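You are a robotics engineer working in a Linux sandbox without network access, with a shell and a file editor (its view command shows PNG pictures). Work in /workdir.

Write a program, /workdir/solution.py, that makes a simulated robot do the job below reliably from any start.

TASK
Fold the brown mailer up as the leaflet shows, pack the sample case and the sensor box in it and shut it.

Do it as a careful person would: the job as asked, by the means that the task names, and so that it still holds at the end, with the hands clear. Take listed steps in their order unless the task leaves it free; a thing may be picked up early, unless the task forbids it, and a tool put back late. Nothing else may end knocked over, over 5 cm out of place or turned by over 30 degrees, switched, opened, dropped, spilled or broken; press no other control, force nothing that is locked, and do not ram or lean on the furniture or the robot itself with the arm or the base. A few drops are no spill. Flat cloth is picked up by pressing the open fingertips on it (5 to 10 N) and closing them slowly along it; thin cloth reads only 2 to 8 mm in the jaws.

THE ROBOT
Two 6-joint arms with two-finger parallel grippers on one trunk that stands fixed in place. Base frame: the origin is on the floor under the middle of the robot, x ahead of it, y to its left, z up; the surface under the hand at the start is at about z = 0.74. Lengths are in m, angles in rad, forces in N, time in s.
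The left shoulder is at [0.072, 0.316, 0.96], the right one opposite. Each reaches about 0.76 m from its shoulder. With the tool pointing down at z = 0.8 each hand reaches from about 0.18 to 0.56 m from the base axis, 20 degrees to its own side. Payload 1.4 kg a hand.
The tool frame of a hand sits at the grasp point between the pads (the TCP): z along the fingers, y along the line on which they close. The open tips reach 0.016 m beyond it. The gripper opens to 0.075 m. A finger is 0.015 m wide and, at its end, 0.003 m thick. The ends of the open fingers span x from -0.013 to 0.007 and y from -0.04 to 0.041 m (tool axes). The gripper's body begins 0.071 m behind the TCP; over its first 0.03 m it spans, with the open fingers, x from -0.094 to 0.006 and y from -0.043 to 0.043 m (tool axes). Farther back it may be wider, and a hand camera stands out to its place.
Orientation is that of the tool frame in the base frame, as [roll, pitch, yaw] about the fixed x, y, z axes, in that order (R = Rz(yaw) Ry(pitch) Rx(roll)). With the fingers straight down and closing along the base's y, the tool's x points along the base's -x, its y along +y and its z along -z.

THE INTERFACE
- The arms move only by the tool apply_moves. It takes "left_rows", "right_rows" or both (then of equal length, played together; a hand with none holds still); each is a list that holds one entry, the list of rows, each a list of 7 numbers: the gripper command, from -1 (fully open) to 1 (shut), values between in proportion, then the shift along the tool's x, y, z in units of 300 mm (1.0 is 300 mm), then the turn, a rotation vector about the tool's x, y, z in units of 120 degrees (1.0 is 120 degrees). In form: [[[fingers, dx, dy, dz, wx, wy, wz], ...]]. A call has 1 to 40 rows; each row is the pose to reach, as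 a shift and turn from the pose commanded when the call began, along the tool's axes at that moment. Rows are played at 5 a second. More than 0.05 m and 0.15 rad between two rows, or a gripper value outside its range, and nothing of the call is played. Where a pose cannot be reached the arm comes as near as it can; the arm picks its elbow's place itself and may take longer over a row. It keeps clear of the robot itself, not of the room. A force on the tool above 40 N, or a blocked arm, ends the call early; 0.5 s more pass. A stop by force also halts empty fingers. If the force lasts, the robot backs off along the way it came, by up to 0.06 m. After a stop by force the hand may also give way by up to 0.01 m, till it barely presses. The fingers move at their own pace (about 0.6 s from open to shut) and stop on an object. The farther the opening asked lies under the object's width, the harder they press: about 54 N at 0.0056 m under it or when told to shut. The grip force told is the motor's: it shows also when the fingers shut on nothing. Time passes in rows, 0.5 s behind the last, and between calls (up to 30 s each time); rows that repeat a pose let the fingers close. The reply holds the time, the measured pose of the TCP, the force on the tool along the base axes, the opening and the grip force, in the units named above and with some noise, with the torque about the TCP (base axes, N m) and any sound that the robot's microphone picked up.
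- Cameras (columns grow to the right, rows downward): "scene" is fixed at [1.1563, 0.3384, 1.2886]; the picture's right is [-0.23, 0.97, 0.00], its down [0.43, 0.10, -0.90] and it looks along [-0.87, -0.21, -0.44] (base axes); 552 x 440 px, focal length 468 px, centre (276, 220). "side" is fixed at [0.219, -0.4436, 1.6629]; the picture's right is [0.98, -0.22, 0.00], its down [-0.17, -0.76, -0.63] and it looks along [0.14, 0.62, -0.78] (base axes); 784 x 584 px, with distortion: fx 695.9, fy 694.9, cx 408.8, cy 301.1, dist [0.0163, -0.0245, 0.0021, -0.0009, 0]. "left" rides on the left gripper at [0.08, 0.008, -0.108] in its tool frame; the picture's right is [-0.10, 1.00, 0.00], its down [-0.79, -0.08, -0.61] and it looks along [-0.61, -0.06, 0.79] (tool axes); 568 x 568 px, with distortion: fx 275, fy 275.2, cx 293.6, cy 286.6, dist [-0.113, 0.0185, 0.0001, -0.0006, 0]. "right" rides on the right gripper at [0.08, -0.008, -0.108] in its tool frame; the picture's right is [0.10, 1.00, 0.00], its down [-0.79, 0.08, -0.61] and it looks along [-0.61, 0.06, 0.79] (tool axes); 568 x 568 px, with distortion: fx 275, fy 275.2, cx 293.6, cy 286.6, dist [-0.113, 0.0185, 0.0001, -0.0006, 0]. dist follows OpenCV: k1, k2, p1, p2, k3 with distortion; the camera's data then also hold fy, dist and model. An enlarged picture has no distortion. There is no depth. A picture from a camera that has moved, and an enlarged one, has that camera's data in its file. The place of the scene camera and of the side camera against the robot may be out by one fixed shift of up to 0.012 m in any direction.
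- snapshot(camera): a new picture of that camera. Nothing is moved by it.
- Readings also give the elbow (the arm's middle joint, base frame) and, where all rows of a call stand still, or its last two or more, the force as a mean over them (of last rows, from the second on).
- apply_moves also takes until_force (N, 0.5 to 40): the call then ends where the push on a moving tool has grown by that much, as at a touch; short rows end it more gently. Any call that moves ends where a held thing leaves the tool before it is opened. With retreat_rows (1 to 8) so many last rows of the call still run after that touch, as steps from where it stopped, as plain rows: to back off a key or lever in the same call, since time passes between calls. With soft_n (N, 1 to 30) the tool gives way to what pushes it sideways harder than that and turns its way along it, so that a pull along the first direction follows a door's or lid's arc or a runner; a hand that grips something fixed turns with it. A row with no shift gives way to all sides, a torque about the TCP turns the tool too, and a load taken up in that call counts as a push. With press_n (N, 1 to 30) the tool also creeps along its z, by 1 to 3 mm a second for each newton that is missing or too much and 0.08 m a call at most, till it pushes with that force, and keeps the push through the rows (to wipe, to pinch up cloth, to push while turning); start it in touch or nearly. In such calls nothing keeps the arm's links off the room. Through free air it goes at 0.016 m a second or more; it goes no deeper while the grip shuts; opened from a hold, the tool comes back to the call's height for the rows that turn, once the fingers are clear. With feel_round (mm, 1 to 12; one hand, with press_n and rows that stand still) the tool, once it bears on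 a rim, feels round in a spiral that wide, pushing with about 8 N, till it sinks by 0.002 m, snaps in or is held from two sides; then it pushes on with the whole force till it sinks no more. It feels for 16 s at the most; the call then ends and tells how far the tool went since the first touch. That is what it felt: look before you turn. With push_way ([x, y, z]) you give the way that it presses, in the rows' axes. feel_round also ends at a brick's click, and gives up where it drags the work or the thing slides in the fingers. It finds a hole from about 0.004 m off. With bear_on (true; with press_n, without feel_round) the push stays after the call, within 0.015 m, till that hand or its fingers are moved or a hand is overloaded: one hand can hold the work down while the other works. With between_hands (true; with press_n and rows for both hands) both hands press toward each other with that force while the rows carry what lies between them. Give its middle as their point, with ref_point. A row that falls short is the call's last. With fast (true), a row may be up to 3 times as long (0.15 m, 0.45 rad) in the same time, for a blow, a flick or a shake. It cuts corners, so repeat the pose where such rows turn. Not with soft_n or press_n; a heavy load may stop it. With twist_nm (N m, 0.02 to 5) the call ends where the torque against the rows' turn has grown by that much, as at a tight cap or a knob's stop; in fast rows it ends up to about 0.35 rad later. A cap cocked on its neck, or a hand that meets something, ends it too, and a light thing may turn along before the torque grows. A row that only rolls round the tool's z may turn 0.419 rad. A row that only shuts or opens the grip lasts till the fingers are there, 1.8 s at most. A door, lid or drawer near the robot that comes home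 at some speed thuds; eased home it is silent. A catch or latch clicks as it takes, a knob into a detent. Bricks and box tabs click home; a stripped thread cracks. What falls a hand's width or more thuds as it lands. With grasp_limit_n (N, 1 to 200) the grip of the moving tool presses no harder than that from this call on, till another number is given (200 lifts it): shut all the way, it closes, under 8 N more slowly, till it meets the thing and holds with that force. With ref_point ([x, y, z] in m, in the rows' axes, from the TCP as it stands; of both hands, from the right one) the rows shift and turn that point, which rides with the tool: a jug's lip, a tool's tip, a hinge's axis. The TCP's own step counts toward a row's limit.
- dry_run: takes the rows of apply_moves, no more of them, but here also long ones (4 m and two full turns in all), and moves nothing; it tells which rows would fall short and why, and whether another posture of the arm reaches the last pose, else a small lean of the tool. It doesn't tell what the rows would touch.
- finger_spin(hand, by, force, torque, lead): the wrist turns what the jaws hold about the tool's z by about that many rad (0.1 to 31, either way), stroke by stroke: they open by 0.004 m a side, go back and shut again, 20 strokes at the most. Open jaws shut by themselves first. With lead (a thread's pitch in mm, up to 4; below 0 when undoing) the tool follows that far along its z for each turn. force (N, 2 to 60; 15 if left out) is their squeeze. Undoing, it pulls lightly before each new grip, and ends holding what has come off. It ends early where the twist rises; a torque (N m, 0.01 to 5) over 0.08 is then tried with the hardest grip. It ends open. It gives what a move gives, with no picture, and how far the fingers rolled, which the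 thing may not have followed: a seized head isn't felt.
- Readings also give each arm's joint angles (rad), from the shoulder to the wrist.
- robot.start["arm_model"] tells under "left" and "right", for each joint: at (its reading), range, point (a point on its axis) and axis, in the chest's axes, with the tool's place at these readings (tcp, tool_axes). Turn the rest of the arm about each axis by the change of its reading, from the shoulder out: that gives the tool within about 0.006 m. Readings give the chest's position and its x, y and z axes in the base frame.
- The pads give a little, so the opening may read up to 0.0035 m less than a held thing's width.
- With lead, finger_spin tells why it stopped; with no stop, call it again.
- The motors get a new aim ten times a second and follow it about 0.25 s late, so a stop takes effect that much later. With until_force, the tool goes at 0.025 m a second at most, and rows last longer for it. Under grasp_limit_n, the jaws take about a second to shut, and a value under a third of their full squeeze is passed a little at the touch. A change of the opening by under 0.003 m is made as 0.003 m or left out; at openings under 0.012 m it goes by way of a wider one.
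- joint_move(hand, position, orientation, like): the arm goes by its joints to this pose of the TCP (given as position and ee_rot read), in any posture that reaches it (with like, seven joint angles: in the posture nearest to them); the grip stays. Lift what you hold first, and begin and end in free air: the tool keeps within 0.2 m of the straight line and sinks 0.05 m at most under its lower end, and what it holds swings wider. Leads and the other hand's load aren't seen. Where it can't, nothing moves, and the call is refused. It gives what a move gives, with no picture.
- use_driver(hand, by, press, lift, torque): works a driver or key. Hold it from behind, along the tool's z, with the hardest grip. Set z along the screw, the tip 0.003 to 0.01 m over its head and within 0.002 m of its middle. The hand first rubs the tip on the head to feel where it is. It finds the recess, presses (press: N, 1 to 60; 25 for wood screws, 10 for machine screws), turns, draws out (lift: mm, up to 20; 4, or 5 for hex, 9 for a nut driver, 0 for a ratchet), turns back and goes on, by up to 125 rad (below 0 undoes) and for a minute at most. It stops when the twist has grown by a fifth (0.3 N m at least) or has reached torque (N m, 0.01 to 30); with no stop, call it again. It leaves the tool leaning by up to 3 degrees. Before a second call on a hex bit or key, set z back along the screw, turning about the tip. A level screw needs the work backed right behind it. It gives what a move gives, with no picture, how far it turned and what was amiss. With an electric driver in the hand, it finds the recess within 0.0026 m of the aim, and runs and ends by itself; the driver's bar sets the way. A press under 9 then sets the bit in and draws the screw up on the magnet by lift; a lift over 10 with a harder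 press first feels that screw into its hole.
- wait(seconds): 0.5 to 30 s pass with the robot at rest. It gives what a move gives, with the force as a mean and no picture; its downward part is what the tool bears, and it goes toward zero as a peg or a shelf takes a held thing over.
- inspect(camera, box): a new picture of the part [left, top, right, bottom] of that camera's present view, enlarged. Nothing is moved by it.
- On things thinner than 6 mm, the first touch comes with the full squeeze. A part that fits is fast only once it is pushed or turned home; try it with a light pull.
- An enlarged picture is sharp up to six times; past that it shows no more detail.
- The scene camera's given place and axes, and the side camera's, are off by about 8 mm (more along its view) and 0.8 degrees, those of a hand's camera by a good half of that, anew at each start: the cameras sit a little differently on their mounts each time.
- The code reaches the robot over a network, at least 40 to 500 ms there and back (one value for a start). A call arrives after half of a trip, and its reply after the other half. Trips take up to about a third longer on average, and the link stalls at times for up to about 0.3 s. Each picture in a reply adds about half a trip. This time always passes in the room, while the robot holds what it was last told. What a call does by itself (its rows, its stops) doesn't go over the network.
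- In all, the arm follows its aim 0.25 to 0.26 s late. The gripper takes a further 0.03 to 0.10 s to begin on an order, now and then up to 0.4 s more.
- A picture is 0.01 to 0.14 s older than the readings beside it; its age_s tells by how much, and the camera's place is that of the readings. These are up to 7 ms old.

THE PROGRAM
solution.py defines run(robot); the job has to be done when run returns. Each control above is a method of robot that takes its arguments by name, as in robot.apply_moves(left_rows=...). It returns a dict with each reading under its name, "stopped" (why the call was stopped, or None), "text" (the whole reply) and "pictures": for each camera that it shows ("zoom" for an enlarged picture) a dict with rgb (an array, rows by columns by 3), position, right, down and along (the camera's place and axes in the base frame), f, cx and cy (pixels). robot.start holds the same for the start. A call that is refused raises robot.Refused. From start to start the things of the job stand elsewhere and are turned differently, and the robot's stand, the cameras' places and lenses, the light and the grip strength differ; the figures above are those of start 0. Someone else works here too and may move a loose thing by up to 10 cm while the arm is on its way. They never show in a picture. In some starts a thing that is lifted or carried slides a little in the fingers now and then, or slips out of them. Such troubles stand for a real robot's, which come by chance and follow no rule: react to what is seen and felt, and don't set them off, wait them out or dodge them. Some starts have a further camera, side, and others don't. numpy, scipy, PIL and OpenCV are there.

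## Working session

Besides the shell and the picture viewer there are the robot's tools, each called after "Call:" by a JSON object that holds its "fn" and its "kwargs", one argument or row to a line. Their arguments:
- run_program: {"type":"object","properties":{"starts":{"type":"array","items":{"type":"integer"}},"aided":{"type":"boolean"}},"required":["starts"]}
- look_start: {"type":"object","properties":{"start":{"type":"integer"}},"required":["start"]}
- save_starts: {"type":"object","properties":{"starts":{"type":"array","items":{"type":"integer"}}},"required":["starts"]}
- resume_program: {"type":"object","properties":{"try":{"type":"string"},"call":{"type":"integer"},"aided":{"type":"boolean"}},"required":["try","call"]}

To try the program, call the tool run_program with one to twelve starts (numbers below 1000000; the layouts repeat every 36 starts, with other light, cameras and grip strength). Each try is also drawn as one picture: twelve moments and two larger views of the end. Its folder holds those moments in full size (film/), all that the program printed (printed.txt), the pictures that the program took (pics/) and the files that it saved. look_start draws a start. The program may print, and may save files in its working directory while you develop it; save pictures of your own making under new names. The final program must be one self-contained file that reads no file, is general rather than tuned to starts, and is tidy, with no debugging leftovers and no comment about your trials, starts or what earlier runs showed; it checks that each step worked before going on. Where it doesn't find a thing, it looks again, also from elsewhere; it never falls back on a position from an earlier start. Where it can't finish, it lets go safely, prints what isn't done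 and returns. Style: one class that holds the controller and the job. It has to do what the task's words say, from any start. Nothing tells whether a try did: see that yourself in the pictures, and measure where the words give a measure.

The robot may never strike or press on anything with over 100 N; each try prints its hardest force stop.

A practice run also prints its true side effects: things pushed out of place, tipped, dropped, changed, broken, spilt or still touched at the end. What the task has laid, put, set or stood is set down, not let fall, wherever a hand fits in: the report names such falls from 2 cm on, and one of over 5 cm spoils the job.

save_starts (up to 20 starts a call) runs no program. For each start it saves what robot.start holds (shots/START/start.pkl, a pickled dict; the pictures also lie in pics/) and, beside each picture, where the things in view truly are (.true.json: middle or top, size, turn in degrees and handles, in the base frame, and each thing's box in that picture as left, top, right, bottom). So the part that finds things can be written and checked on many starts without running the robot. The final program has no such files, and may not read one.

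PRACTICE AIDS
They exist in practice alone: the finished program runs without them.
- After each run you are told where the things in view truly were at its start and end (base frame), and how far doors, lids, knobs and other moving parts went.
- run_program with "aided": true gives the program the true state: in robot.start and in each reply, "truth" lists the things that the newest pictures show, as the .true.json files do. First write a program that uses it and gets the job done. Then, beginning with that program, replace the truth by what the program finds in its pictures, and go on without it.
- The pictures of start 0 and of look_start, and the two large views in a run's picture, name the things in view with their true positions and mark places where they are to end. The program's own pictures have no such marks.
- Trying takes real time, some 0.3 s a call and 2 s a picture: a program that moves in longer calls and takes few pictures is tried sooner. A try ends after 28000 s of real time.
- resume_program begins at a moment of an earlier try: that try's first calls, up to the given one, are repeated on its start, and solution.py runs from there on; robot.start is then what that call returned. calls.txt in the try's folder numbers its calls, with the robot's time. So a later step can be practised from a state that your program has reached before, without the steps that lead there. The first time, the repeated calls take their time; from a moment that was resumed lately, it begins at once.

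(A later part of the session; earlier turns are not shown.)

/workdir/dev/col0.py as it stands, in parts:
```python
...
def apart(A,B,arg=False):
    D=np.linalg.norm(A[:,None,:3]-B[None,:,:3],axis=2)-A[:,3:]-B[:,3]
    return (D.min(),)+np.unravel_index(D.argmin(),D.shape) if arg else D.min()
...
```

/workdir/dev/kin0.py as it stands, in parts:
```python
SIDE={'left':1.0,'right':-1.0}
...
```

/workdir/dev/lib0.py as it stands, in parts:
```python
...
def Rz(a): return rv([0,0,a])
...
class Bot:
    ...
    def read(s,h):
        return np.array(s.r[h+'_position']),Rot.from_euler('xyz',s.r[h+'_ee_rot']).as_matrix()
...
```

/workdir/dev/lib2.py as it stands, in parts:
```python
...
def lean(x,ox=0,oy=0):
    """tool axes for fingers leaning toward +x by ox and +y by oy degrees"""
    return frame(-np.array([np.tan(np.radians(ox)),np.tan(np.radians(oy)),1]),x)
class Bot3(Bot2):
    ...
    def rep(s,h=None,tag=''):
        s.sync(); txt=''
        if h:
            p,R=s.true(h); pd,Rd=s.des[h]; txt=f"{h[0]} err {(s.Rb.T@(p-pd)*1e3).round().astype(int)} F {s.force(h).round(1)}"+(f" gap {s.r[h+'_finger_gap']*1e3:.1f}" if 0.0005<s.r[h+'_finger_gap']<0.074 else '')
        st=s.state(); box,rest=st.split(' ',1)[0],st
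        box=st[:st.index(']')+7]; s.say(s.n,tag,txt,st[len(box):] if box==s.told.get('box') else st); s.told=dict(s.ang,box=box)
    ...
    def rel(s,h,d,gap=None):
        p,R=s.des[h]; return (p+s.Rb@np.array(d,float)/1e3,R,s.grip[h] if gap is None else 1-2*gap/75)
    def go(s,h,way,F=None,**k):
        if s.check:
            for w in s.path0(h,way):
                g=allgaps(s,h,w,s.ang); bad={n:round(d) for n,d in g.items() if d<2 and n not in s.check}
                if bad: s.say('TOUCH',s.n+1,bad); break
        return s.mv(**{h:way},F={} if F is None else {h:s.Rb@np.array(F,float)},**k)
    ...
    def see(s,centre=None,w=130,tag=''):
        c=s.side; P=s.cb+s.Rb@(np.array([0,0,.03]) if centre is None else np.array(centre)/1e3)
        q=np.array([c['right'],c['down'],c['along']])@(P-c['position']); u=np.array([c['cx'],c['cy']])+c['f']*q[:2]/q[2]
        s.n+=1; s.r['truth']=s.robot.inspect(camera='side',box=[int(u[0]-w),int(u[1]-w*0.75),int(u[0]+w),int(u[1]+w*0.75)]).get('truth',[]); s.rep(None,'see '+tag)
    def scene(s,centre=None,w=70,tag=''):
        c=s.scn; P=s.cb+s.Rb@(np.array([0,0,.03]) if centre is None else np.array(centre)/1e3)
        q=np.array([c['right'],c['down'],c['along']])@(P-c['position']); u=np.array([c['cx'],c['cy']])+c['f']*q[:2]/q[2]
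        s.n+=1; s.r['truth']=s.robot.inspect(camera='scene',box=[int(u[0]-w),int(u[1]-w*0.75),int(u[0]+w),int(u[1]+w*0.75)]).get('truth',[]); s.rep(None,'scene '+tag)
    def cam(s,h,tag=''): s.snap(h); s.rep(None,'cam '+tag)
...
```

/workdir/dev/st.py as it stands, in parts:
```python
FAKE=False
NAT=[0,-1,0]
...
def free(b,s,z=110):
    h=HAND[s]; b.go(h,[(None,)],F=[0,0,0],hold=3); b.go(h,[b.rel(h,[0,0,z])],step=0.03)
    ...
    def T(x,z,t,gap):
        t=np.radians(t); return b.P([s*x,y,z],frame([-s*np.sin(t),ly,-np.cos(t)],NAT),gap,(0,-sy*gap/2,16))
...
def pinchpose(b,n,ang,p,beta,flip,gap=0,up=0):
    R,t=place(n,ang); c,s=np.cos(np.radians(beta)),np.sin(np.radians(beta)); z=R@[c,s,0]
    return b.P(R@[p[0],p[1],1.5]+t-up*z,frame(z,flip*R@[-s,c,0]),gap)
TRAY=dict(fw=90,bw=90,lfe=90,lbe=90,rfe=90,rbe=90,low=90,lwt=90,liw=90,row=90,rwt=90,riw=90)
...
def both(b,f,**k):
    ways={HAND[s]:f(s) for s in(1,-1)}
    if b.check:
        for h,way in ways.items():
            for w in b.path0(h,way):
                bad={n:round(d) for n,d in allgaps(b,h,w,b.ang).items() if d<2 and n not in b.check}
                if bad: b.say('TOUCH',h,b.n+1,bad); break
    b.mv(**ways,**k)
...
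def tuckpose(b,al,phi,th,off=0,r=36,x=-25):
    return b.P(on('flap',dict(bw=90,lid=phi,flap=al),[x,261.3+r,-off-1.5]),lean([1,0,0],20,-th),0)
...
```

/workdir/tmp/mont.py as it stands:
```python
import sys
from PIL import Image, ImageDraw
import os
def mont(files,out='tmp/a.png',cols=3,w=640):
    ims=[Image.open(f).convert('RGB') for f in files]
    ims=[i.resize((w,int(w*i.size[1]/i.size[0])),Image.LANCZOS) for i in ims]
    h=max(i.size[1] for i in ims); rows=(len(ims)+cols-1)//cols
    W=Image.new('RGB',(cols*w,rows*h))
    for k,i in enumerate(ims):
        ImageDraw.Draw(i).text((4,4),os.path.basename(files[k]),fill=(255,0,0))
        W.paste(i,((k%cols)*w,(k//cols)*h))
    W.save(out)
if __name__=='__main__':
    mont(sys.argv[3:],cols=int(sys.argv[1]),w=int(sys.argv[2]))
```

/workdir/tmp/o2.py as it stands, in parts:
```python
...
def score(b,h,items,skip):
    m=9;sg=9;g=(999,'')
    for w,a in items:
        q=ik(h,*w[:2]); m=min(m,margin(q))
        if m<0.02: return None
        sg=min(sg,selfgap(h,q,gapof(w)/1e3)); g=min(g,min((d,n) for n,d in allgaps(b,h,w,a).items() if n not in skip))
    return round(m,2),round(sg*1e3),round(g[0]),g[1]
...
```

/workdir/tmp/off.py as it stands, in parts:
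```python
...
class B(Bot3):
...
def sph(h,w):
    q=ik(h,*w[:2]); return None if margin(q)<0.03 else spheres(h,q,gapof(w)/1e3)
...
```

```bash
cd /workdir; cat dev/lib0.py dev/kin0.py dev/lib1.py dev/col0.py; cat dev/mk.sh tmp/last.sh
```

```text
import numpy as np, cv2, time, pickle, os
from scipy.spatial.transform import Rotation as Rot
np.set_printoptions(precision=4,suppress=True,linewidth=200)
def unit(v):
    v=np.asarray(v,float); return v/np.linalg.norm(v)
def rv(v): return Rot.from_rotvec(v).as_matrix()
def Rz(a): return rv([0,0,a])
def frame(z,x):
    z=unit(z); x=np.asarray(x,float); x=unit(x-z*(x@z)); return np.column_stack([x,np.cross(z,x),z])
DOWN=frame([0,0,-1],[-1,0,0])
class Bot:
    def __init__(s,robot):
        s.robot=robot; s.r=robot.start
        s.cmd={h:s.read(h) for h in('left','right')}
        s.grip={h:1-2*s.r[h+'_finger_gap']/0.075 for h in('left','right')}
    def read(s,h):
        return np.array(s.r[h+'_position']),Rot.from_euler('xyz',s.r[h+'_ee_rot']).as_matrix()
    def play(s,paths,**kw):
        n=max(len(p) for p in paths.values())
        for i in range(0,n,40):
            args={}
            last={}
            for h,P in paths.items():
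                P=(P+[P[-1]]*(n-len(P)))[i:i+40]
                p0,R0=s.cmd[h]
                args[h+'_rows']=[[[float(np.clip(g,-1,1))]+list(map(float,R0.T@(p-p0)/0.3))+list(map(float,Rot.from_matrix(R0.T@R).as_rotvec()/np.radians(120))) for p,R,g in P]]
                last[h]=P[-1]
            t=time.time()
            s.r=s.robot.apply_moves(**args,**kw)
            s.dt=time.time()-t
            for h,(p,R,g) in last.items(): s.cmd[h]=(p,R); s.grip[h]=g
            if s.r['stopped']: s.cmd.update({h:s.read(h) for h in paths}); break
        return s.r
    def path(s,h,way,step=0.03,turn=0.12,hold=1):
        p,R=s.cmd[h]; g=s.grip[h]; out=[]
        for w in way:
            p1=np.asarray(w[0],float) if w[0] is not None else p; R1=w[1] if len(w)>1 and w[1] is not None else R; g=w[2] if len(w)>2 else g
            d=Rot.from_matrix(R.T@R1).as_rotvec()
            n=max(1,int(np.ceil(max(np.linalg.norm(p1-p)/step,np.linalg.norm(d)/turn))))
            for k in range(1,n+1): out.append((p+(p1-p)*k/n,R@rv(d*k/n),g))
            p,R=p1,R1
        return out+[out[-1]]*hold
    def go(s,step=0.03,turn=0.12,hold=1,kw={},**ways):
        return s.play({h:s.path(h,w,step,turn,hold) for h,w in ways.items()},**kw)
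    def show(s,h,tag=''):
        p,R=s.read(h); pc,Rc=s.cmd[h]
        print(tag,h,'t',s.r['clock'],'p',p,'err',((p-pc)*1000).round(1),'rot',np.degrees(Rot.from_matrix(R@Rc.T).as_rotvec()).round(1),'F',s.r[h+'_force'],'gap',s.r[h+'_finger_gap'],'q',s.r[h+'_joint angles'],'dt %.1f'%s.dt)
SIDE={'left':1.0,'right':-1.0}
CHEST=0.96
QLO=np.array([-2.583,-1.536,0.035,-1.536,0.035,-2.059]); QHI=np.array([3.019,2.059,3.054,1.536,3.107,2.059])
Q0=np.array([0,0,np.pi/2,0,np.pi/2,0])
def chain(h):
    m=SIDE[h]
    P=np.array([[0.06,0,0],[0.08,0,0],[0.08,0,0.264],[0.325,0,0.324],[0.399,0,0.324],[0.399,0,0.324]])+[0,0.3*m,CHEST]
    A=np.array([[0,0,-m],[0,1,0],[0,1,0],[0,1,0],[0,0,m],[-m,0,0]],float)
    return P,A,np.array([0.5653,0.3*m,CHEST+0.28]),np.array([[0,0,1.],[0,1,0],[-1,0,0]])
def fk(h,q,full=False):
    P,A,tcp,T=chain(h); R=np.eye(3); t=np.zeros(3); ps=[];ax=[]
    for i in range(6):
        ps.append(R@P[i]+t); ax.append(R@A[i])
        r=rv(A[i]*(q[i]-Q0[i])); t=t+R@(P[i]-r@P[i]); R=R@r
    if full: return R@tcp+t,R@T,np.array(ps),np.array(ax)
    return R@tcp+t,R@T
def ik(h,p,R):
    m=SIDE[h]; w=np.asarray(p)-0.1663*R[:,2]-0.044*R[:,0]-[0.06,0.3*m,CHEST]
    a=np.arctan2(w[1],w[0]); L=Rz(-a)@R; z=L[:,2]
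    side=np.arcsin(np.clip(z[1],-1,1)); pitch=np.arctan2(-z[2],z[0])
    r=np.hypot(w[0],w[1])-0.02-0.074*np.cos(pitch); v=w[2]+0.074*np.sin(pitch)
    l1,l2=0.264,np.hypot(0.245,0.06); d=np.hypot(r,v)
    c=(l1*l1+d*d-l2*l2)/(2*l1*d)
    if abs(c)>1: return None
    q1=np.arctan2(r,v)-np.arccos(c)
    fore=np.arctan2(-(v-l1*np.cos(q1)),r-l1*np.sin(q1))+np.arctan2(0.06,0.245)
    x=(rv([0,pitch,0])@Rz(side)).T@L[:,0]
    roll=np.arctan2(x[1],-x[2])
    return np.array([-m*a,q1,fore-q1+np.pi/2,pitch-fore,np.pi/2+m*side,-m*roll])
def margin(q): return -9 if q is None else min((q-QLO).min(),(QHI-q).min())
def joints(r,h): return np.delete(np.array(r[h+'_joint angles']),2)
TABLE=0.74
def grav(ps,ax,p,R):
    ms=[(1,(ps[1]+ps[2])/2,1.47),(2,(ps[2]+ps[3])/2,0.98),(3,ps[4],0.46),(4,ps[4],0.35),(5,p-0.10*R[:,2]-0.044*R[:,0],0.6)]
    return np.array([sum(np.cross(c-ps[i],[0,0,-9.81*m])@ax[i] for k,c,m in ms if k>=i) for i in range(6)])
# off6 sag6 back6 basep3 baser3 len4 camp3 camr3
MEAN=np.r_[np.zeros(6),0,0,0,0.006,0.003,0,np.radians([0.18,0.07,0.04,0.07,0.1,0.1]),0,0,0,0,-0.022,0,np.zeros(10)]
SIG=np.r_[0.015,0.02,0.02,0.035,0.03,0.045,1e-5,0.001,0.001,0.003,0.003,1e-5,[0.001]*6,[0.008]*3,[0.006]*3,[0.0026]*4,[0.003]*3,[0.005]*3]
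def true_fk(h,x,q,lag,jac=False):
    p,R,ps,ax=fk(h,q,True); g=grav(ps,ax,p,R)
    p,R,ps,ax=fk(h,q+x[:6]+x[6:12]*g+x[12:18]*lag,True)
    L=np.array([unit(ps[2]-ps[1]),unit(ps[3]-ps[2]),unit(ps[4]-ps[3]),ax[1]])
    W=rv(x[21:24]); p2=W@(p+x[24:28]@L-ps[0])+ps[0]+x[18:21]
    if not jac: return p2,W@R
    J=np.c_[np.cross(ax,p-ps),ax].T
    return p2,W@R,np.c_[J,J*g,J*lag,np.eye(6)[:,:3],np.c_[np.cross(np.eye(3),p-ps[0]),np.eye(3)].T,np.r_[L.T,np.zeros((3,4))]]
FRICTION=np.radians([0.28,1.25,0.85,0.7,0.75,0.68]); KP=np.array([80,80,80,10,10,10.])
class Bot2(Bot):
    def __init__(s,robot,cal):
        Bot.__init__(s,robot); s.cal=cal; s.n=0
        s.q={h:joints(s.r,h) for h in SIDE}; s.dir={h:np.zeros(6) for h in SIDE}; s.F={h:np.zeros(3) for h in SIDE}
        s.des={h:true_fk(h,cal[h],s.q[h],np.zeros(6)) for h in SIDE}; s.log=open('log.txt','w')
    def say(s,*a): print(*a,file=s.log,flush=True)
    def save(s,name):
        pickle.dump({k:v for k,v in s.__dict__.items() if k not in('robot','log')},open(f'{name}.pkl','wb')); s.say('CHECKPOINT',name,s.n)
    def restore(s,path): s.__dict__.update(pickle.load(open(path,'rb')))
    def true(s,h):
        q=joints(s.r,h); return true_fk(h,s.cal[h],q,np.tanh((q-ik(h,*s.cmd[h]))/0.004))
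    def solve(s,h,p,R,lag):
        pa,Ra=p.copy(),R
        for i in range(3):
            q=ik(h,pa,Ra); assert q is not None,('unreachable',h,s.n,s.Rb.T@(p-s.cb)); pt,Rt=true_fk(h,s.cal[h],q,lag); pa=pa+p-pt; Ra=R@Rt.T@Ra
        return ik(h,pa,Ra)
    def mv(s,step=0.02,turn=0.09,hold=1,F={},kw={},**ways):
        paths={}
        for h,way in ways.items():
            keep=s.cmd[h]; s.cmd[h]=s.des[h]; P=s.path(h,way,step,turn,hold); s.cmd[h]=keep; out=[]
            F0=s.F[h]; F1=np.array(F.get(h,F0),float)
            for k,(p,R,g) in enumerate(P):
                q=s.solve(h,p,R,-s.dir[h])
                if margin(q)<0: s.say('LIMIT',h,q)
                s.dir[h]=np.clip(s.dir[h]+(q-s.q[h])/0.004,-1,1); s.q[h]=q
                f=F0+(F1-F0)*min(1,(k+1)/3); pp,RR,ps,ax=fk(h,q,True)
                out.append(fk(h,q+s.dir[h]*FRICTION+np.cross(ax,pp-ps)@f/KP)+(g,))
            s.des[h]=P[-1][:2]; paths[h]=out; s.F[h]=F1
        n=max(len(p) for p in paths.values()); paths={h:[s.cmd[h]+(s.grip[h],)]+P+[P[-1]]*(n-len(P)) for h,P in paths.items()}; fine={h:[] for h in paths}
        for k in range(n):
            D={h:(P[k+1][0]-P[k][0],Rot.from_matrix(P[k][1].T@P[k+1][1]).as_rotvec()) for h,P in paths.items()}
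            m=int(max(max(np.linalg.norm(a)/0.048,np.linalg.norm(w)/0.145) for a,w in D.values()))+1
            for h,P in paths.items(): fine[h]+=[(P[k][0]+D[h][0]*j/m,P[k][1]@rv(D[h][1]*j/m),P[k+1][2]) for j in range(1,m+1)]
        paths=fine; n=max(len(p) for p in paths.values()); s.n+=(n+39)//40
        c=min(apart(*[spheres(h,ik(h,*(paths[h][min(k,len(paths[h])-1)][:2] if h in paths else s.cmd[h])),0.0375*(1-(paths[h][min(k,len(paths[h])-1)][2] if h in paths else s.grip[h]))) for h in SIDE],True) for k in range(n))
        if c[0]<0.01: s.say('CLEARANCE',s.n,c)
        for h,P in paths.items():
            c=min(selfgap(h,ik(h,p,R),0.0375*(1-g)) for p,R,g in P)
            if c<0.012: s.say('CLEARBODY',s.n,h,round(c*1e3))
        r=s.play(paths,**kw)
        for l in r['text'].split('\n'):
            if not l.startswith(('clock','left_','right_','chest','left joints','right joints')): s.say('   >',l)
        assert 'out of reach' not in r['text']
        return r
    def truth(s):
        T={t['name'].replace('brown mailer ',''):t for t in s.r.get('truth',[])}; m=T.get('brown mailer',{})
        return f"box {m.get('centre')} {m.get('yaw')} tilt {m.get('tilt')} "+' '.join(f"{''.join(w[0] for w in n.split()) if n!='lid' else n}={t['now']:.0f}" for n,t in sorted(T.items()) if 'now' in t and abs(t['now'])>0.5)
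    def rep(s,h,tag=''):
        p,R=s.true(h); pd,Rd=s.des[h]
        s.say(s.n,tag,h,'tip',(s.Rb.T@(p+0.016*R[:,2]-s.cb)*1e3).round(1),'err',(s.Rb.T@(p-pd)*1e3).round(1),np.degrees(Rot.from_matrix(R@Rd.T).as_rotvec()).round(1),'F',s.r[h+'_force'],'gap',s.r[h+'_finger_gap'],s.truth())
    def look(s,centre=None,w=130,cam='side'):
        c=s.side; P=s.cb+s.Rb@(np.zeros(3) if centre is None else np.array(centre)/1e3)
        q=np.array([c['right'],c['down'],c['along']])@(P-c['position']); u=np.array([c['cx'],c['cy']])+c['f']*q[:2]/q[2]
        s.n+=1; r=s.robot.inspect(camera='side',box=[int(u[0]-w),int(u[1]-w*0.75),int(u[0]+w),int(u[1]+w*0.75)]); s.r['truth']=r.get('truth',[])
    def snap(s,h):
        s.n+=1; r=s.robot.snapshot(camera=h); s.r['truth']=r.get('truth',[]); return r['pictures'][h]
    def W(s,at,z,x,g,pt=(0,0,16)):
        R=s.Rb@frame(z,x); return (s.cb+s.Rb@np.array(at,float)/1e3-R@np.array(pt,float)/1e3,R,g)
def setup(robot,res=None):
    b=Bot2(robot,pickle.load(open('/workdir/tmp/cal9.pkl','rb')))
    if res: b.restore(res); return b
    b.side={k:v for k,v in robot.start['pictures']['side'].items() if k!='rgb'}
    b.cb=np.array([0.429,0.132,0.74]); b.Rb=Rz(np.radians(-94.05)); return b
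def dry(b,**ways):
    args={}
    for h,way in ways.items():
        p0,R0=b.cmd[h]; args[h+'_rows']=[[[float(g)]+list(map(float,R0.T@(p-p0)/0.3))+list(map(float,Rot.from_matrix(R0.T@R).as_rotvec()/np.radians(120))) for p,R,g in way]]
    b.n+=1; return b.robot.dry_run(**args)
def tipzoom(b,h,pt,w=50):
    from numpy.linalg import norm
    m=SIDE[h]; q=np.array([[-0.1*m,1,0],[-0.79,-0.08*m,-0.61],[-0.61,-0.06*m,0.79]])@(np.array(pt)/1e3-[0.08,0.008*m,-0.108]); u=np.array([293.6,286.6])+275*q[:2]/q[2]
    b.n+=1; r=b.robot.inspect(camera=h,box=[int(u[0]-w),int(u[1]-w),int(u[0]+w),int(u[1]+w)]); b.r['truth']=r.get('truth',[])
def line(a,b,n): return list(np.linspace(a,b,n))
# spheres in tool frame (mm): x,y,z,r
BODY=np.array(line([-44,0,-100,29],[-44,0,-180,30],5)+[[x,y,-76,15] for x in(-84,-58,-32,-7) for y in(-30,-10,10,30)]+[[-86,0,-98,16]]+line([0,0,-124,6],[64,0,-124,6],5)+[[84,0,-122,18]])/1e3
FINGER=np.array([[0,1.5,13,3.5],[-4,2,4,5],[-1,4,-10,7],[-18,4,-10,7],[-3,7,-28,9],[-20,7,-28,9],[-37,7,-28,9],[-6,12,-53,13],[-30,12,-53,13],[-55,12,-53,13],[-84,12,-60,13]])/1e3
def spheres(h,q,gap):
    p,R,ps,ax=fk(h,q,True)
    F=FINGER+[0,gap/2,0,0]; T=np.vstack([BODY,F,F*[1,-1,1,1]]); hand=np.c_[p+T[:,:3]@R.T,T[:,3]]
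    f=rv(ax[1]*np.arctan2(0.06,0.245))@unit(ps[3]-ps[2]); up=np.cross(f,ax[1]); d=unit(ps[4]-ps[3]); o=np.cross(d,ax[1])
    A=line(np.r_[ps[1],0.04],np.r_[ps[2],0.035],7)+[np.r_[ps[2]+s*0.018*ax[1],0.04] for s in(1,-1)]+[np.r_[ps[2]+0.055*up+0.04*f,0.042]]+line(np.r_[ps[2]+0.06*up+0.08*f,0.03],np.r_[ps[3]-0.04*f,0.03],5)+[np.r_[ps[3]+s*0.008*ax[1],0.037] for s in(1,-1)]+[np.r_[ps[3]+0.02*d+0.05*o,0.03],np.r_[ps[4]+0.055*o,0.034],np.r_[ps[4]+0.08*o,0.034]]
    return np.vstack([A,hand])
def apart(A,B,arg=False):
    D=np.linalg.norm(A[:,None,:3]-B[None,:,:3],axis=2)-A[:,3:]-B[:,3]
    return (D.min(),)+np.unravel_index(D.argmin(),D.shape) if arg else D.min()
def selfgap(h,q,gap):
    S=spheres(h,q,gap); A=S[15:]
    d=np.c_[A[:,0]-0.160,abs(A[:,1])-0.45,abs(A[:,2]-0.835)-0.042]
    c=np.linalg.norm(np.maximum(d,0),axis=1)+np.minimum(d.max(1),0)-A[:,3]
    own=np.vstack([S[:5],[[0.06,0.3*SIDE[h],z,0.05] for z in(0.89,0.93)]])
    return min(c.min(),apart(own,S[20:]))
# usage: sh dev/mk.sh "run/checkpoint" "stage(b)" ...
F=$1; shift
cat dev/lib0.py dev/kin0.py dev/lib1.py dev/col0.py dev/lib2.py dev/st.py > solution.py
python3 - "$F" "$@" >> solution.py <<'P'
import sys; print('FROM=%r; STAGES=%r'%(sys.argv[1],sys.argv[2:]))
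P
python3 dev/fake.py
[ -n "$F" ] && python3 -c "import pickle;print('resume at call',pickle.load(open('/workdir/runs/$F.pkl','rb'))['n'])"
rm -f tmp/a.png; R=$(ls -d runs/* | sort | tail -1); echo $R; sed "s/box .* tilt 0//" $R/log.txt; python3 tmp/mont.py ${1:-4} ${2:-480} $(ls $R/pics/*.png | grep -v /000_ | tail -${3:-12})
```

```bash
cd /workdir; cat tmp/off.py; echo ------; cat tmp/o2.py; echo -----; cat dev/fake.py; cat runs/047_start14/log.txt | tail -12; ls tmp | head -80
```

```text
for f in 'lib0 kin0 lib1 col0 lib2 st'.split(): exec(open(f'/workdir/dev/{f}.py').read())
class B(Bot3):
    def __init__(s,X=0.393,Y=0,yaw=-90): s.cb=np.array([X,Y,0.74]); s.Rb=Rz(np.radians(yaw)); s.ang={}
def gapof(w): return 37.5*(1-w[2])
def sph(h,w):
    q=ik(h,*w[:2]); return None if margin(q)<0.03 else spheres(h,q,gapof(w)/1e3)
def pg(b,w,ang,skip=()):
    g=gaps(((hand_points(gapof(w))/1e3@w[1].T+w[0])-b.cb)@b.Rb*1e3,ang); return min((d,n) for n,d in g.items() if n not in skip)
def ok(h,w):
    q=ik(h,*w[:2]); return margin(q)>0.05 and selfgap(h,q,gapof(w)/1e3)>0.012
def best_hold(b,s,other,angs,xs,ys,n=5):
    h=HAND[s]; O=np.vstack([sph(HAND[-s],w) for w in other]); out=[]
    for x in xs:
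      for y in ys:
        for yaw in(-30,0,30,60,90,110):
          for ox in(0,12,24):
            for oy in(-24,-12,0,12):
                w=b.P([x,y,3],lean(Rz(np.radians(s*yaw))@NAT,s*ox,oy),0)
                if ok(h,w): out.append((min(apart(sph(h,w),O)*1e3,25)-0.1*np.hypot(ox,oy),x,y,yaw,ox,oy,w))
    out.sort(key=lambda t:-t[0]); res=[]
    for o in out[:60]:
        g=min(pg(b,o[-1],a,('table','base','low','row')) for a in angs); res.append((round(min(o[0],g[0])),round(o[0]),round(g[0]),g[1])+o[1:6])
    res.sort(reverse=True)
    for r in res[:n]: print(r)
------
exec(open('/workdir/tmp/off.py').read())
def score(b,h,items,skip):
    m=9;sg=9;g=(999,'')
    for w,a in items:
        q=ik(h,*w[:2]); m=min(m,margin(q))
        if m<0.02: return None
        sg=min(sg,selfgap(h,q,gapof(w)/1e3)); g=min(g,min((d,n) for n,d in allgaps(b,h,w,a).items() if n not in skip))
    return round(m,2),round(sg*1e3),round(g[0]),g[1]
for X in(0.36,0.42):
  b=B(X); print('X',X)
  for lid in(0,35):
   for beta in(180,195,210,225,240):
    for flip in(1,-1):
        A=lambda f:dict(TRAY,flap=f,lid=lid,rlw=90*(lid>0),llw=90*(lid>0))
        r=score(b,'right',[(pinchpose(b,'flap',A(f),(68,261+33),beta,flip),A(f)) for f in np.linspace(0,125 if lid==0 else 100,6)],['flap'])
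        if r: print('flap',lid,beta,flip,r)
  for beta in(180,195,210,225,240,255):
    for flip in(1,-1):
        A=lambda f:dict(TRAY,flap=60,rlw=f)
        r=score(b,'right',[(pinchpose(b,'rlw',A(f),(127,131+80),beta,flip),A(f)) for f in np.linspace(0,97,5)],['rlw'])
        if r:
            print('wing',beta,flip,r)
            for lean2 in(20,35,50,65):
                a=dict(TRAY,flap=60,rlw=93,lid=52); print('    ',lean2,score(b,'right',[(pinchpose(b,'rlw',a,(127,131+80),270-(lean2-52),flip),a)],['rlw']),end='')
            print()
-----
import sys,os,pickle
src=open('/workdir/solution.py').read(); exec(src); FAKE=True
class Fake:
    def __init__(s,n):
        s.start=pickle.load(open(f'/workdir/shots/{n}/start.pkl','rb'))
    def fake(s,b): s.pose=dict(b.cmd); s.r=dict(b.r); s.r['text']=''; s.r['truth']=[]; s.r['stopped']=None
    def apply_moves(s,**k):
        for h in SIDE:
            if h+'_rows' in k:
                w=k[h+'_rows'][0][-1]; p,R=s.pose[h]; p=p+R@np.array(w[1:4])*0.3; R=R@rv(np.array(w[4:])*np.radians(120)); s.pose[h]=(p,R)
                s.r[h+'_position']=list(p); s.r[h+'_ee_rot']=list(Rot.from_matrix(R).as_euler('xyz')); s.r[h+'_joint angles']=list(np.insert(ik(h,p,R),2,0)); s.r[h+'_finger_gap']=0.0375*(1-w[0])
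        return dict(s.r)
    def inspect(s,**k): return {'pictures':{'zoom':None}}
    def snapshot(s,camera): return {'pictures':{camera:None}}
    def wait(s,**k): return dict(s.r)
os.makedirs('/workdir/tmp/fake',exist_ok=True); os.chdir('/workdir/tmp/fake')
try: run(Fake(14))
finally:
    out=[]
    for l in open('log.txt'):
        if l.startswith(('LIMIT','CLEAR','TOUCH','==')) and not(out and l[:8]==out[-1][:8]=='LIMIT '+l[6:8]): out.append(l.replace('np.float64','').replace('np.int64',''))
    print(''.join(out)[:2500])
CHECKPOINT flapcrease 309
== wingcrease(b)
313 see   box [408.  12.] -90.0 lid=-1
313  l err [ 0  0 -2] F [ 0.1 -0.   0.6] gap 2.2  
313  r err [-1 -1 -4] F [ 0.2 -0.2  0. ] gap 2.2  
315 see   box [409.  13.] -90.0 rlw=105
315  r err [ 1 -1 -6] F [ 0.4 -2.5  2.3] gap 2.2  
318 see   box [415.   4.] -89.0 tilt 1 rlw=52 llw=103
318  l err [ 3  0 -4] F [-1.2 -3.4  2.2] gap 2.2  tilt 1 
322 see   box [416.  10.] -91.0 rlw=49 llw=53
CHECKPOINT wingcrease 322
== lower(b)
a.png
beam.py
beam2.py
c.py
c2.py
c3.py
c4.py
c5.py
c6.py
cal.pkl
cal9.pkl
calb14.pkl
calb30.pkl
calb9.pkl
d.py
fake
g.py
geo.py
h1.py
kin.py
kp.py
last.sh
mont.py
o1.py
o2.py
o3.py
off.py
rect.py
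side0.png
side1.png
side2.png
sph.py
sum.py
t.py
tip.py
top.py
```

```bash
cd /workdir; cat > tmp/o4.py <<'E'
exec(open('/workdir/tmp/o2.py').read().split('for X in')[0])
for X in(0.38,0.41,0.44):
  b=B(X); print('X',X)
  for dn in(20,28,36):
    for u,w in((70,36),(85,38)):
        A=lambda f,l:dict(TRAY,flap=36,rlw=f,llw=f,lid=l)
        P=lambda s,f,l,gap=0,up=0:pinchpose(b,LET[s]+'lw',A(f,l),(s*(97+w),131.4+u),270-s*(90-dn),s,gap,up)
        r0=score(b,'right',[(P(1,f,0),A(f,0)) for f in(0,25,50,75,100)]+[(P(1,0,0,50,40),A(0,0))],['rlw'])
        r1=[score(b,'right',[(P(1,100,l),A(100,l))],['rlw']) for l in(25,33,40)]
        r2=score(b,'right',[(P(1,92,33,14,30),A(92,33))],['rlw'])
        try: c=round(1e3*min(apart(sph('right',P(1,100,l)),sph('left',P(-1,100,l))) for l in(0,30)))
        except: c=None
        print(dn,u,w,r0,r1,r2,c)
E
python3 tmp/o4.py
```

```text
X 0.38
20 70 36 (np.float64(0.29), 77, 27, 'flap') [None, None, None] None None
20 85 38 (np.float64(0.27), 75, 31, 'flap') [None, None, None] None None
28 70 36 (np.float64(0.44), 74, 14, 'flap') [None, None, None] None None
28 85 38 (np.float64(0.43), 72, 18, 'flap') [(np.float64(0.03), 19, 18, 'flap'), None, None] None None
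36 70 36 (np.float64(0.55), 75, 0, 'flap') [(np.float64(0.43), 43, 0, 'flap'), None, None] None -17
36 85 38 (np.float64(0.5), 77, 6, 'flap') [(np.float64(0.42), 49, 6, 'flap'), None, None] None -19
X 0.41
20 70 36 (np.float64(0.3), 107, 27, 'flap') [None, None, None] None None
20 85 38 (np.float64(0.29), 105, 31, 'flap') [None, None, None] None None
28 70 36 (np.float64(0.44), 104, 14, 'flap') [None, None, None] None None
28 85 38 (np.float64(0.42), 102, 18, 'flap') [(np.float64(0.04), 21, 18, 'flap'), None, None] None None
36 70 36 (np.float64(0.49), 105, 0, 'flap') [(np.float64(0.46), 54, 0, 'flap'), None, None] None -9
36 85 38 (np.float64(0.43), 106, 6, 'flap') [(np.float64(0.48), 65, 6, 'flap'), None, None] None -10
X 0.44
20 70 36 (np.float64(0.31), 125, 27, 'flap') [None, None, None] None None
20 85 38 (np.float64(0.26), 135, 31, 'flap') [None, None, None] None None
28 70 36 (np.float64(0.39), 134, 14, 'flap') [(np.float64(0.04), 29, 14, 'flap'), None, None] None None
28 85 38 (np.float64(0.33), 132, 18, 'flap') [(np.float64(0.08), 33, 18, 'flap'), None, None] None None
36 70 36 (np.float64(0.41), 135, 0, 'flap') [(np.float64(0.46), 65, 0, 'flap'), None, None] None -2
36 85 38 (np.float64(0.35), 135, 6, 'flap') [(np.float64(0.52), 72, 6, 'flap'), None, None] None -3
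```

```bash
cd /workdir; cat >> dev/st.py <<'E'
def wings(b,X=0.41,dn=38,u=86,w=41,A=95,L=31):
    P=lambda s,f,l=0,gap=0,up=0:pinchpose(b,LET[s]+'lw',dict(TRAY,rlw=f,llw=f,lid=l),(s*(97+w),131.4+u),270-s*(90-dn),s,gap,up); b.check=('rlw','llw')
    both(b,lambda s:[P(s,0,0,50,45)],step=0.03); both(b,lambda s:[P(s,0,0,50)],step=0.012); both(b,lambda s:[P(s,0)],hold=4); b.rep('left'); b.rep('right'); b.check=()
    c=b.cb,b.Rb=np.array([X,0,0.74]),Rz(-np.pi/2); both(b,lambda s:[P(s,f) for f in np.linspace(0,A,10)],step=0.008); b.see([0,30,120]); b.rep('left'); b.rep('right'); b.cb,b.Rb=c
    both(b,lambda s:[P(s,A,l) for l in np.linspace(0,L,6)[1:]],step=0.006,F={h:[0,0,-2] for h in SIDE}); b.see([0,30,120]); b.rep('left'); b.rep('right'); b.cb,b.Rb=c
    both(b,lambda s:[P(s,A-3,L,14)],hold=4,F={h:[0,0,0] for h in SIDE}); b.see([0,30,120]); b.cb,b.Rb=c
    both(b,lambda s:[P(s,A-5,L-3,14,36)]); b.see([0,30,120]); b.scene([0,30,100],90)
E
sh dev/mk.sh 047_start14/flapcrease "wings(b)"
```

```text
== wings(b)
CLEARANCE 313 ((0.003256560542781589), (19), (19))

resume at call 309
```

Call:
{"fn": "resume_program", "kwargs": {
  "try": "047_start14",
  "call": 309,
  "aided": true
}}

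```text
start 14: the program ran to its end; ended at 615 s after 12 calls; force stops 0; side effects: none; picture: runs/049_start14/film.png
truly, at the start (base frame, m): brown mailer middle [0.366, 0.078, 0.741], turned -94.0 degrees; sample case middle [0.484, 0.337, 0.749], turned -36.0 degrees; brown mailer inside top [0.37, 0.078, 0.743], turned -94.0 degrees; sensor box middle [0.458, -0.275, 0.75], turned -55.0 degrees; brown mailer right wall top middle [0.352, -0.098, 0.741], turned to 0.0 degrees (shut 90.0, open 0.0); brown mailer right outer wall middle [0.355, -0.062, 0.741], turned to 0.0 degrees (shut 90.0, open 0.0); brown mailer right inner wall middle [0.349, -0.133, 0.741], turned to 0.0 degrees (shut 90.0, open 0.0); brown mailer right front ear middle [0.258, -0.049, 0.741], turned to -0.0 degrees (shut 90.0, open 0.0); brown mailer right back ear middle [0.453, -0.063, 0.741], turned to 0.0 degrees (shut 90.0, open 0.0); brown mailer front wall middle [0.267, 0.086, 0.741], turned to 0.0 degrees (shut 90.0, open 0.0); brown mailer back wall middle [0.465, 0.071, 0.741], turned to -0.0 degrees (shut 90.0, open 0.0); brown mailer right lid wing middle [0.554, -0.058, 0.741], turned to 0.0 degrees (shut 90.0, open 0.0); brown mailer left inner wall middle [0.382, 0.29, 0.741], turned to 0.0 degrees (shut 90.0, open 0.0); brown mailer lid middle [0.562, 0.063, 0.741], turned to -0.0 degrees (shut 90.0, open 0.0); brown mailer left front ear middle [0.278, 0.22, 0.741], turned to -0.0 degrees (shut 90.0, open 0.0); brown mailer left wall top middle [0.379, 0.255, 0.741], turned to 0.0 degrees (shut 90.0, open 0.0)
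truly, at the end (base frame, m): brown mailer middle [0.411, -0.001, 0.741], turned -91.0 degrees; sample case middle [0.384, 0.005, 0.752], turned -91.0 degrees; brown mailer inside top [0.415, -0.001, 0.743], turned -91.0 degrees; sensor box middle [0.445, -0.009, 0.753], turned 88.0 degrees; brown mailer right wall top middle [0.41, -0.106, 0.806], turned to 93.7 degrees (shut 90.0, open 0.0); brown mailer left wall top middle [0.412, 0.104, 0.806], turned to 93.0 degrees (shut 90.0, open 0.0); brown mailer right lid wing middle [0.443, -0.113, 0.868], turned to 52.7 degrees (shut 90.0, open 0.0); brown mailer left lid wing middle [0.445, 0.111, 0.868], turned to 52.8 degrees (shut 90.0, open 0.0); brown mailer right front ear middle [0.373, -0.106, 0.773], turned to 89.6 degrees (shut 90.0, open 0.0); brown mailer right inner wall middle [0.41, -0.102, 0.774], turned to 85.7 degrees (shut 90.0, open 0.0); brown mailer left inner wall middle [0.412, 0.1, 0.774], turned to 86.4 degrees (shut 90.0, open 0.0); brown mailer right outer wall middle [0.41, -0.109, 0.774], turned to 89.6 degrees (shut 90.0, open 0.0); brown mailer left outer wall middle [0.412, 0.108, 0.774], turned to 89.6 degrees (shut 90.0, open 0.0); brown mailer front wall middle [0.344, 0.0, 0.774], turned to 89.4 degrees (shut 90.0, open 0.0); brown mailer right back ear middle [0.446, -0.106, 0.772], turned to 89.6 degrees (shut 90.0, open 0.0); brown mailer tuck flap middle [0.429, -0.001, 0.954], turned to 34.3 degrees (shut 90.0, open 0.0)
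truly, parts that move: brown mailer right wall top turns from 90 (shut) to 0 (open) degrees: 0 at the start, 0 to 93.7 on the way, 93.7 at the end; brown mailer right outer wall turns from 90 (shut) to 0 (open) degrees: 0 at the start, 0 to 89.6 on the way, 89.6 at the end; brown mailer right inner wall turns from 90 (shut) to 0 (open) degrees: 0 at the start, 0 to 85.7 on the way, 85.7 at the end; brown mailer right front ear turns from 90 (shut) to 0 (open) degrees: -0 at the start, -0 to 89.6 on the way, 89.6 at the end; brown mailer right back ear turns from 90 (shut) to 0 (open) degrees: 0 at the start, 0 to 89.6 on the way, 89.6 at the end; brown mailer front wall turns from 90 (shut) to 0 (open) degrees: 0 at the start, 0 to 89.4 on the way, 89.4 at the end; brown mailer back wall turns from 90 (shut) to 0 (open) degrees: -0 at the start, -0 to 90.8 on the way, 90.8 at the end; brown mailer right lid wing turns from 90 (shut) to 0 (open) degrees: 0 at the start, -1.4 to 95.3 on the way, 52.7 at the end
```

```bash
cd /workdir; sh tmp/last.sh 3 420 6
```

```text
runs/049_start14
== wings(b)
312  l err [ 1  0 -1] F [ 0.1  0.  -0.5] gap 2.2  lid=-1
312  r err [ 0 -1 -2] F [-0.3  0.  -0.7] gap 2.2  
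CLEARANCE 313 (np.float64(0.003256560542781589), np.int64(19), np.int64(19))
314 see   box [413.  -1.] -90.0 rlw=95 llw=95
314  l err [ 0  0 -3] F [-0.5 -2.7  3. ] gap 2.2  
314  r err [ 2  1 -4] F [ 0.3 -2.7  2.7] gap 2.2  
316 see   box [412.  -1.] -90.0 lid=29
316  l err [-1 -1 -5] F [-0.6 -2.2  0.2] gap 2.2  
316  r err [ 5 -1 -7] F [ 0.6 -4.3  0.6] gap 2.2  
318 see   box [411.  -1.] -91.0 rlw=53 lid=10 llw=53
320 see    
321 scene    
CHECKPOINT wings 321
```

View /workdir/tmp/a.png

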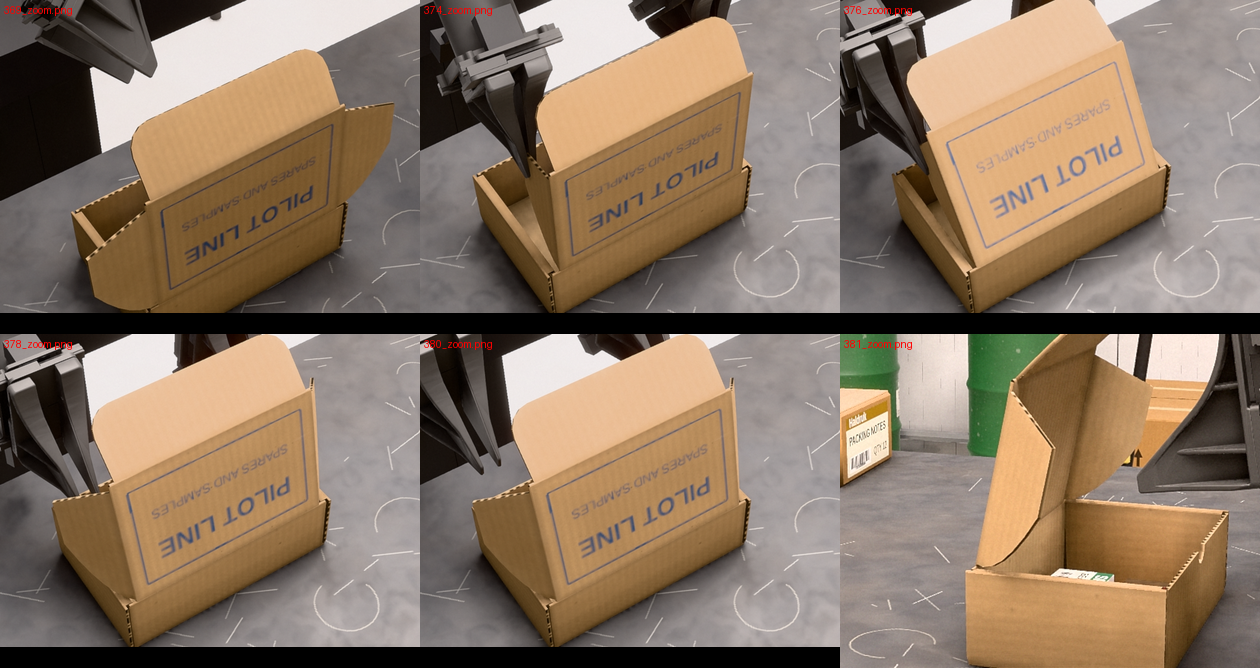

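```bash
cd /workdir; python3 - <<'E'
s=open('dev/st.py').read()
s=s[:s.index('def wings(')]
s+='''def wingpose(b,s,f,l=0,gap=0,up=0,dn=38,u=86,w=41):
    return pinchpose(b,LET[s]+'lw',dict(TRAY,rlw=f,llw=f,lid=l),(s*(97+w),131.4+u),270-s*(90-dn-max(0,l-31)),s,gap,up)
def wings(b,X=0.41,A=95,L=38):
    P=lambda *a:wingpose(b,*a); b.check=('rlw','llw')
    both(b,lambda s:[P(s,0,0,50,45)],step=0.03); both(b,lambda s:[P(s,0,0,50)],step=0.012); both(b,lambda s:[P(s,0)],hold=4,kw=dict(grasp_limit_n=20)); b.check=()
    c=b.cb,b.Rb=np.array([X,0,0.74]),Rz(-np.pi/2); both(b,lambda s:[P(s,f) for f in np.linspace(0,A,10)],step=0.008); b.see([0,30,120]); b.cb,b.Rb=c
    both(b,lambda s:[P(s,A,l) for l in np.linspace(0,L,6)[1:]],step=0.006,F={h:[0,0,-2] for h in SIDE}); b.see([0,30,120]); b.rep('left'); b.rep('right'); b.cb,b.Rb=c
    h='right'; b.go(h,[P(1,A-3,L,14)],hold=4,F=[0,0,0],kw=dict(grasp_limit_n=200)); b.go(h,[P(1,A-5,L-3,14,36)]); b.see([0,30,120])
    if FAKE: b.ang.update(lid=36,rlw=88,llw=95)
def takeover(b,r=42,x=-25):
    h='right'; a0,p0=b.ang['flap'],b.ang['lid']; T=lambda *a,**k:tuckpose(b,*a,r=r,x=x,**k); b.check=('flap',)
    b.go(h,[b.rel(h,[40,0,60],0),T(a0,p0,10,50),T(a0,p0,10,10)]); b.check=(); b.go(h,[T(a0+5,p0+2,10)],step=0.004); b.see([0,30,120]); b.rep(h)
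    h='left'; b.go(h,[wingpose(b,-1,92,p0,14)],hold=4,F=[0,0,0],kw=dict(grasp_limit_n=200)); b.go(h,[wingpose(b,-1,90,p0-3,14,36)]); b.see([0,30,120])
    R=lean(NAT,-38,0); b.check=('bw',); b.go(h,[b.rel(h,[-70,0,20]),b.P([-180,40,120],R,0),b.P([-130,95,70],R,0),b.P([-25,92,25],R,0)]); b.go(h,[b.P([-25,75,25],R,0)],step=0.004); b.see([0,30,100]); b.rep(h,'stop'); b.check=()
def tuck(b,r=42,x=-25):
    h='right'; T=lambda *a,**k:tuckpose(b,*a,r=r,x=x,**k); c=b.cb,b.Rb
    b.go('left',[(None,)],F=[0,-1,0]); b.go(h,[T(45,50,12),T(60,57,18),T(80,58,25)],step=0.006); b.see([0,0,80]); b.rep(h); b.cb,b.Rb=c
    b.go(h,[T(100,58,30),T(120,58,32)],step=0.006,F=[0,3,-1]); b.see([0,0,80]); b.rep(h,'bent'); b.rep('left'); b.cb,b.Rb=c
    b.go(h,[T(120,p,32) for p in(63,67)],step=0.005); b.see([0,0,80]); b.rep(h,'in')
    R=lean([1,0,0],20,-10); b.go(h,[b.rel(h,[0,-32,0])],F=[0,0,0],step=0.008); b.see([0,0,80]); b.go(h,[b.P([0,-85,135],R,0),b.P([0,-45,135],R,0)])
    b.go(h,[b.P([0,-42,115],R,0),b.P([0,-52,68],R,0)],step=0.006,F=[0,0,-4]); b.go(h,[(None,)],F=[0,0,-12],hold=4); b.see([0,0,80]); b.rep(h,'pressed')
    free(b,1); b.go('left',[b.rel('left',[-60,30,60])],F=[0,0,0]); b.see([0,0,60]); b.cam('right')
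'''
open('dev/st.py','w').write(s)
E
sh dev/mk.sh 047_start14/flapcrease "wings(b)" "takeover(b)" "tuck(b)"
```

```text
== wings(b)
CLEARANCE 313 ((0.003256560542781589), (19), (19))
== takeover(b)
TOUCH 326 {'llw': 0}
TOUCH 327 {'lid': 1}
== tuck(b)

resume at call 309
```

Call:
{"fn": "resume_program", "kwargs": {
  "try": "047_start14",
  "call": 309,
  "aided": true
}}

```text
start 14: the program ran to its end; ended at 664 s after 37 calls; force stops 0; side effects: none; picture: runs/050_start14/film.png
truly, at the start (base frame, m): brown mailer middle [0.366, 0.078, 0.741], turned -94.0 degrees; sample case middle [0.484, 0.337, 0.749], turned -36.0 degrees; brown mailer inside top [0.37, 0.078, 0.743], turned -94.0 degrees; sensor box middle [0.458, -0.275, 0.75], turned -55.0 degrees; brown mailer right wall top middle [0.352, -0.098, 0.741], turned to 0.0 degrees (shut 90.0, open 0.0); brown mailer right outer wall middle [0.355, -0.062, 0.741], turned to 0.0 degrees (shut 90.0, open 0.0); brown mailer right inner wall middle [0.349, -0.133, 0.741], turned to 0.0 degrees (shut 90.0, open 0.0); brown mailer right front ear middle [0.258, -0.049, 0.741], turned to -0.0 degrees (shut 90.0, open 0.0); brown mailer right back ear middle [0.453, -0.063, 0.741], turned to 0.0 degrees (shut 90.0, open 0.0); brown mailer front wall middle [0.267, 0.086, 0.741], turned to 0.0 degrees (shut 90.0, open 0.0); brown mailer back wall middle [0.465, 0.071, 0.741], turned to -0.0 degrees (shut 90.0, open 0.0); brown mailer right lid wing middle [0.554, -0.058, 0.741], turned to 0.0 degrees (shut 90.0, open 0.0); brown mailer left inner wall middle [0.382, 0.29, 0.741], turned to 0.0 degrees (shut 90.0, open 0.0); brown mailer lid middle [0.562, 0.063, 0.741],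 turned to -0.0 degrees (shut 90.0, open 0.0); brown mailer left front ear middle [0.278, 0.22, 0.741], turned to -0.0 degrees (shut 90.0, open 0.0); brown mailer left wall top middle [0.379, 0.255, 0.741], turned to 0.0 degrees (shut 90.0, open 0.0)
truly, at the end (base frame, m): brown mailer middle [0.413, -0.006, 0.741], turned -78.0 degrees; sample case middle [0.384, -0.005, 0.752], turned -80.0 degrees; brown mailer inside top [0.417, -0.005, 0.743], turned -78.0 degrees; sensor box middle [0.449, -0.008, 0.753], turned 100.0 degrees; brown mailer tuck flap middle [0.328, -0.023, 0.844], turned to 26.4 degrees (shut 90.0, open 0.0); brown mailer left wall top middle [0.391, 0.097, 0.806], turned to 93.0 degrees (shut 90.0, open 0.0); brown mailer left lid wing middle [0.388, 0.089, 0.805], turned to 88.6 degrees (shut 90.0, open 0.0); brown mailer back wall middle [0.477, 0.008, 0.774], turned to 91.2 degrees (shut 90.0, open 0.0); brown mailer lid middle [0.417, -0.005, 0.827], turned to 70.1 degrees (shut 90.0, open 0.0); brown mailer left inner wall middle [0.392, 0.094, 0.774], turned to 86.3 degrees (shut 90.0, open 0.0); brown mailer left outer wall middle [0.391, 0.101, 0.774], turned to 89.6 degrees (shut 90.0, open 0.0); brown mailer front wall middle [0.348, -0.019, 0.774], turned to 90.0 degrees (shut 90.0, open 0.0); brown mailer right lid wing middle [0.428, -0.102, 0.805], turned to 88.6 degrees (shut 90.0, open 0.0); brown mailer right wall top middle [0.435, -0.109, 0.806], turned to 93.7 degrees (shut 90.0, open 0.0); brown mailer right front ear middle [0.399, -0.116, 0.773], turned to 89.6 degrees (shut 90.0, open 0.0); brown mailer right inner wall middle [0.434, -0.105, 0.774], turned to 85.7 degrees (shut 90.0, open 0.0)
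truly, parts that move: brown mailer right wall top turns from 90 (shut) to 0 (open) degrees: 0 at the start, 0 to 93.7 on the way, 93.7 at the end; brown mailer right outer wall turns from 90 (shut) to 0 (open) degrees: 0 at the start, 0 to 89.6 on the way, 89.6 at the end; brown mailer right inner wall turns from 90 (shut) to 0 (open) degrees: 0 at the start, 0 to 85.7 on the way, 85.7 at the end; brown mailer right front ear turns from 90 (shut) to 0 (open) degrees: -0 at the start, -0 to 89.6 on the way, 89.6 at the end; brown mailer right back ear turns from 90 (shut) to 0 (open) degrees: 0 at the start, 0 to 89.6 on the way, 89.6 at the end; brown mailer front wall turns from 90 (shut) to 0 (open) degrees: 0 at the start, 0 to 90 on the way, 90 at the end; brown mailer back wall turns from 90 (shut) to 0 (open) degrees: -0 at the start, -0 to 91.2 on the way, 91.2 at the end; brown mailer right lid wing turns from 90 (shut) to 0 (open) degrees: 0 at the start, -1.4 to 96.7 on the way, 88.6 at the end
```

```bash
cd /workdir; sh tmp/last.sh 4 360 12
```

```text
runs/050_start14
== wings(b)
CLEARANCE 313 (np.float64(0.003256560542781589), np.int64(19), np.int64(19))
314 see   box [415.  -7.] -83.0 rlw=97 llw=88
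316 see   box [409.  -4.] -86.0 tilt 1 rlw=93 lid=32 llw=91
316  l err [-3  2  4] F [ 0.5 -0.9 -3. ] gap 2.4  tilt 1 
316  r err [ 8 -4 -9] F [-0.5 -0.8 -0.1] gap 2.2  tilt 1 
319 see   box [409.  -3.] -85.0 tilt 1 rlw=85
CHECKPOINT wings 319
== takeover(b)
322 see   box [409.  -3.] -86.0 tilt 1 
322  r err [2 4 3] F [-0.9 -0.2 -1.1]  tilt 1 
325 see   box [405.  -3.] -84.0 rlw=84 lid=29 llw=84 flap=40
TOUCH 326 {'llw': -1}
328 see   box [405.  -5.] -85.0 
328 stop l err [-3  1 -3] F [ 1.4  0.1 -1.2]  
CHECKPOINT takeover 328
== tuck(b)
331 see   box [406.  -4.] -85.0 rlw=88 lid=66 llw=88 flap=52
331  r err [  0 -10  -4] F [-0.7  2.8 -1.5]  
333 see   box [424.  -5.] -81.0 lid=74 flap=60
333 bent r err [  6 -14 -11] F [-0.5  6.3 -1.7]  
333  l err [-1 14 -4] F [-1.3 -3.3  1.6]  
335 see   box [426.  -5.] -81.0 lid=81
335 in r err [  7 -11  -9] F [-0.5  4.1  0.2]  
337 see   box [419.  -5.] -80.0 lid=79 flap=37
341 see   box [418.  -5.] -79.0 lid=88 flap=20
341 pressed r err [ 4 -7  2] F [ -1.8   2.3 -17. ]  
345 see   box [413.  -6.] -78.0 lid=70 flap=26
346 cam    
CHECKPOINT tuck 346
```

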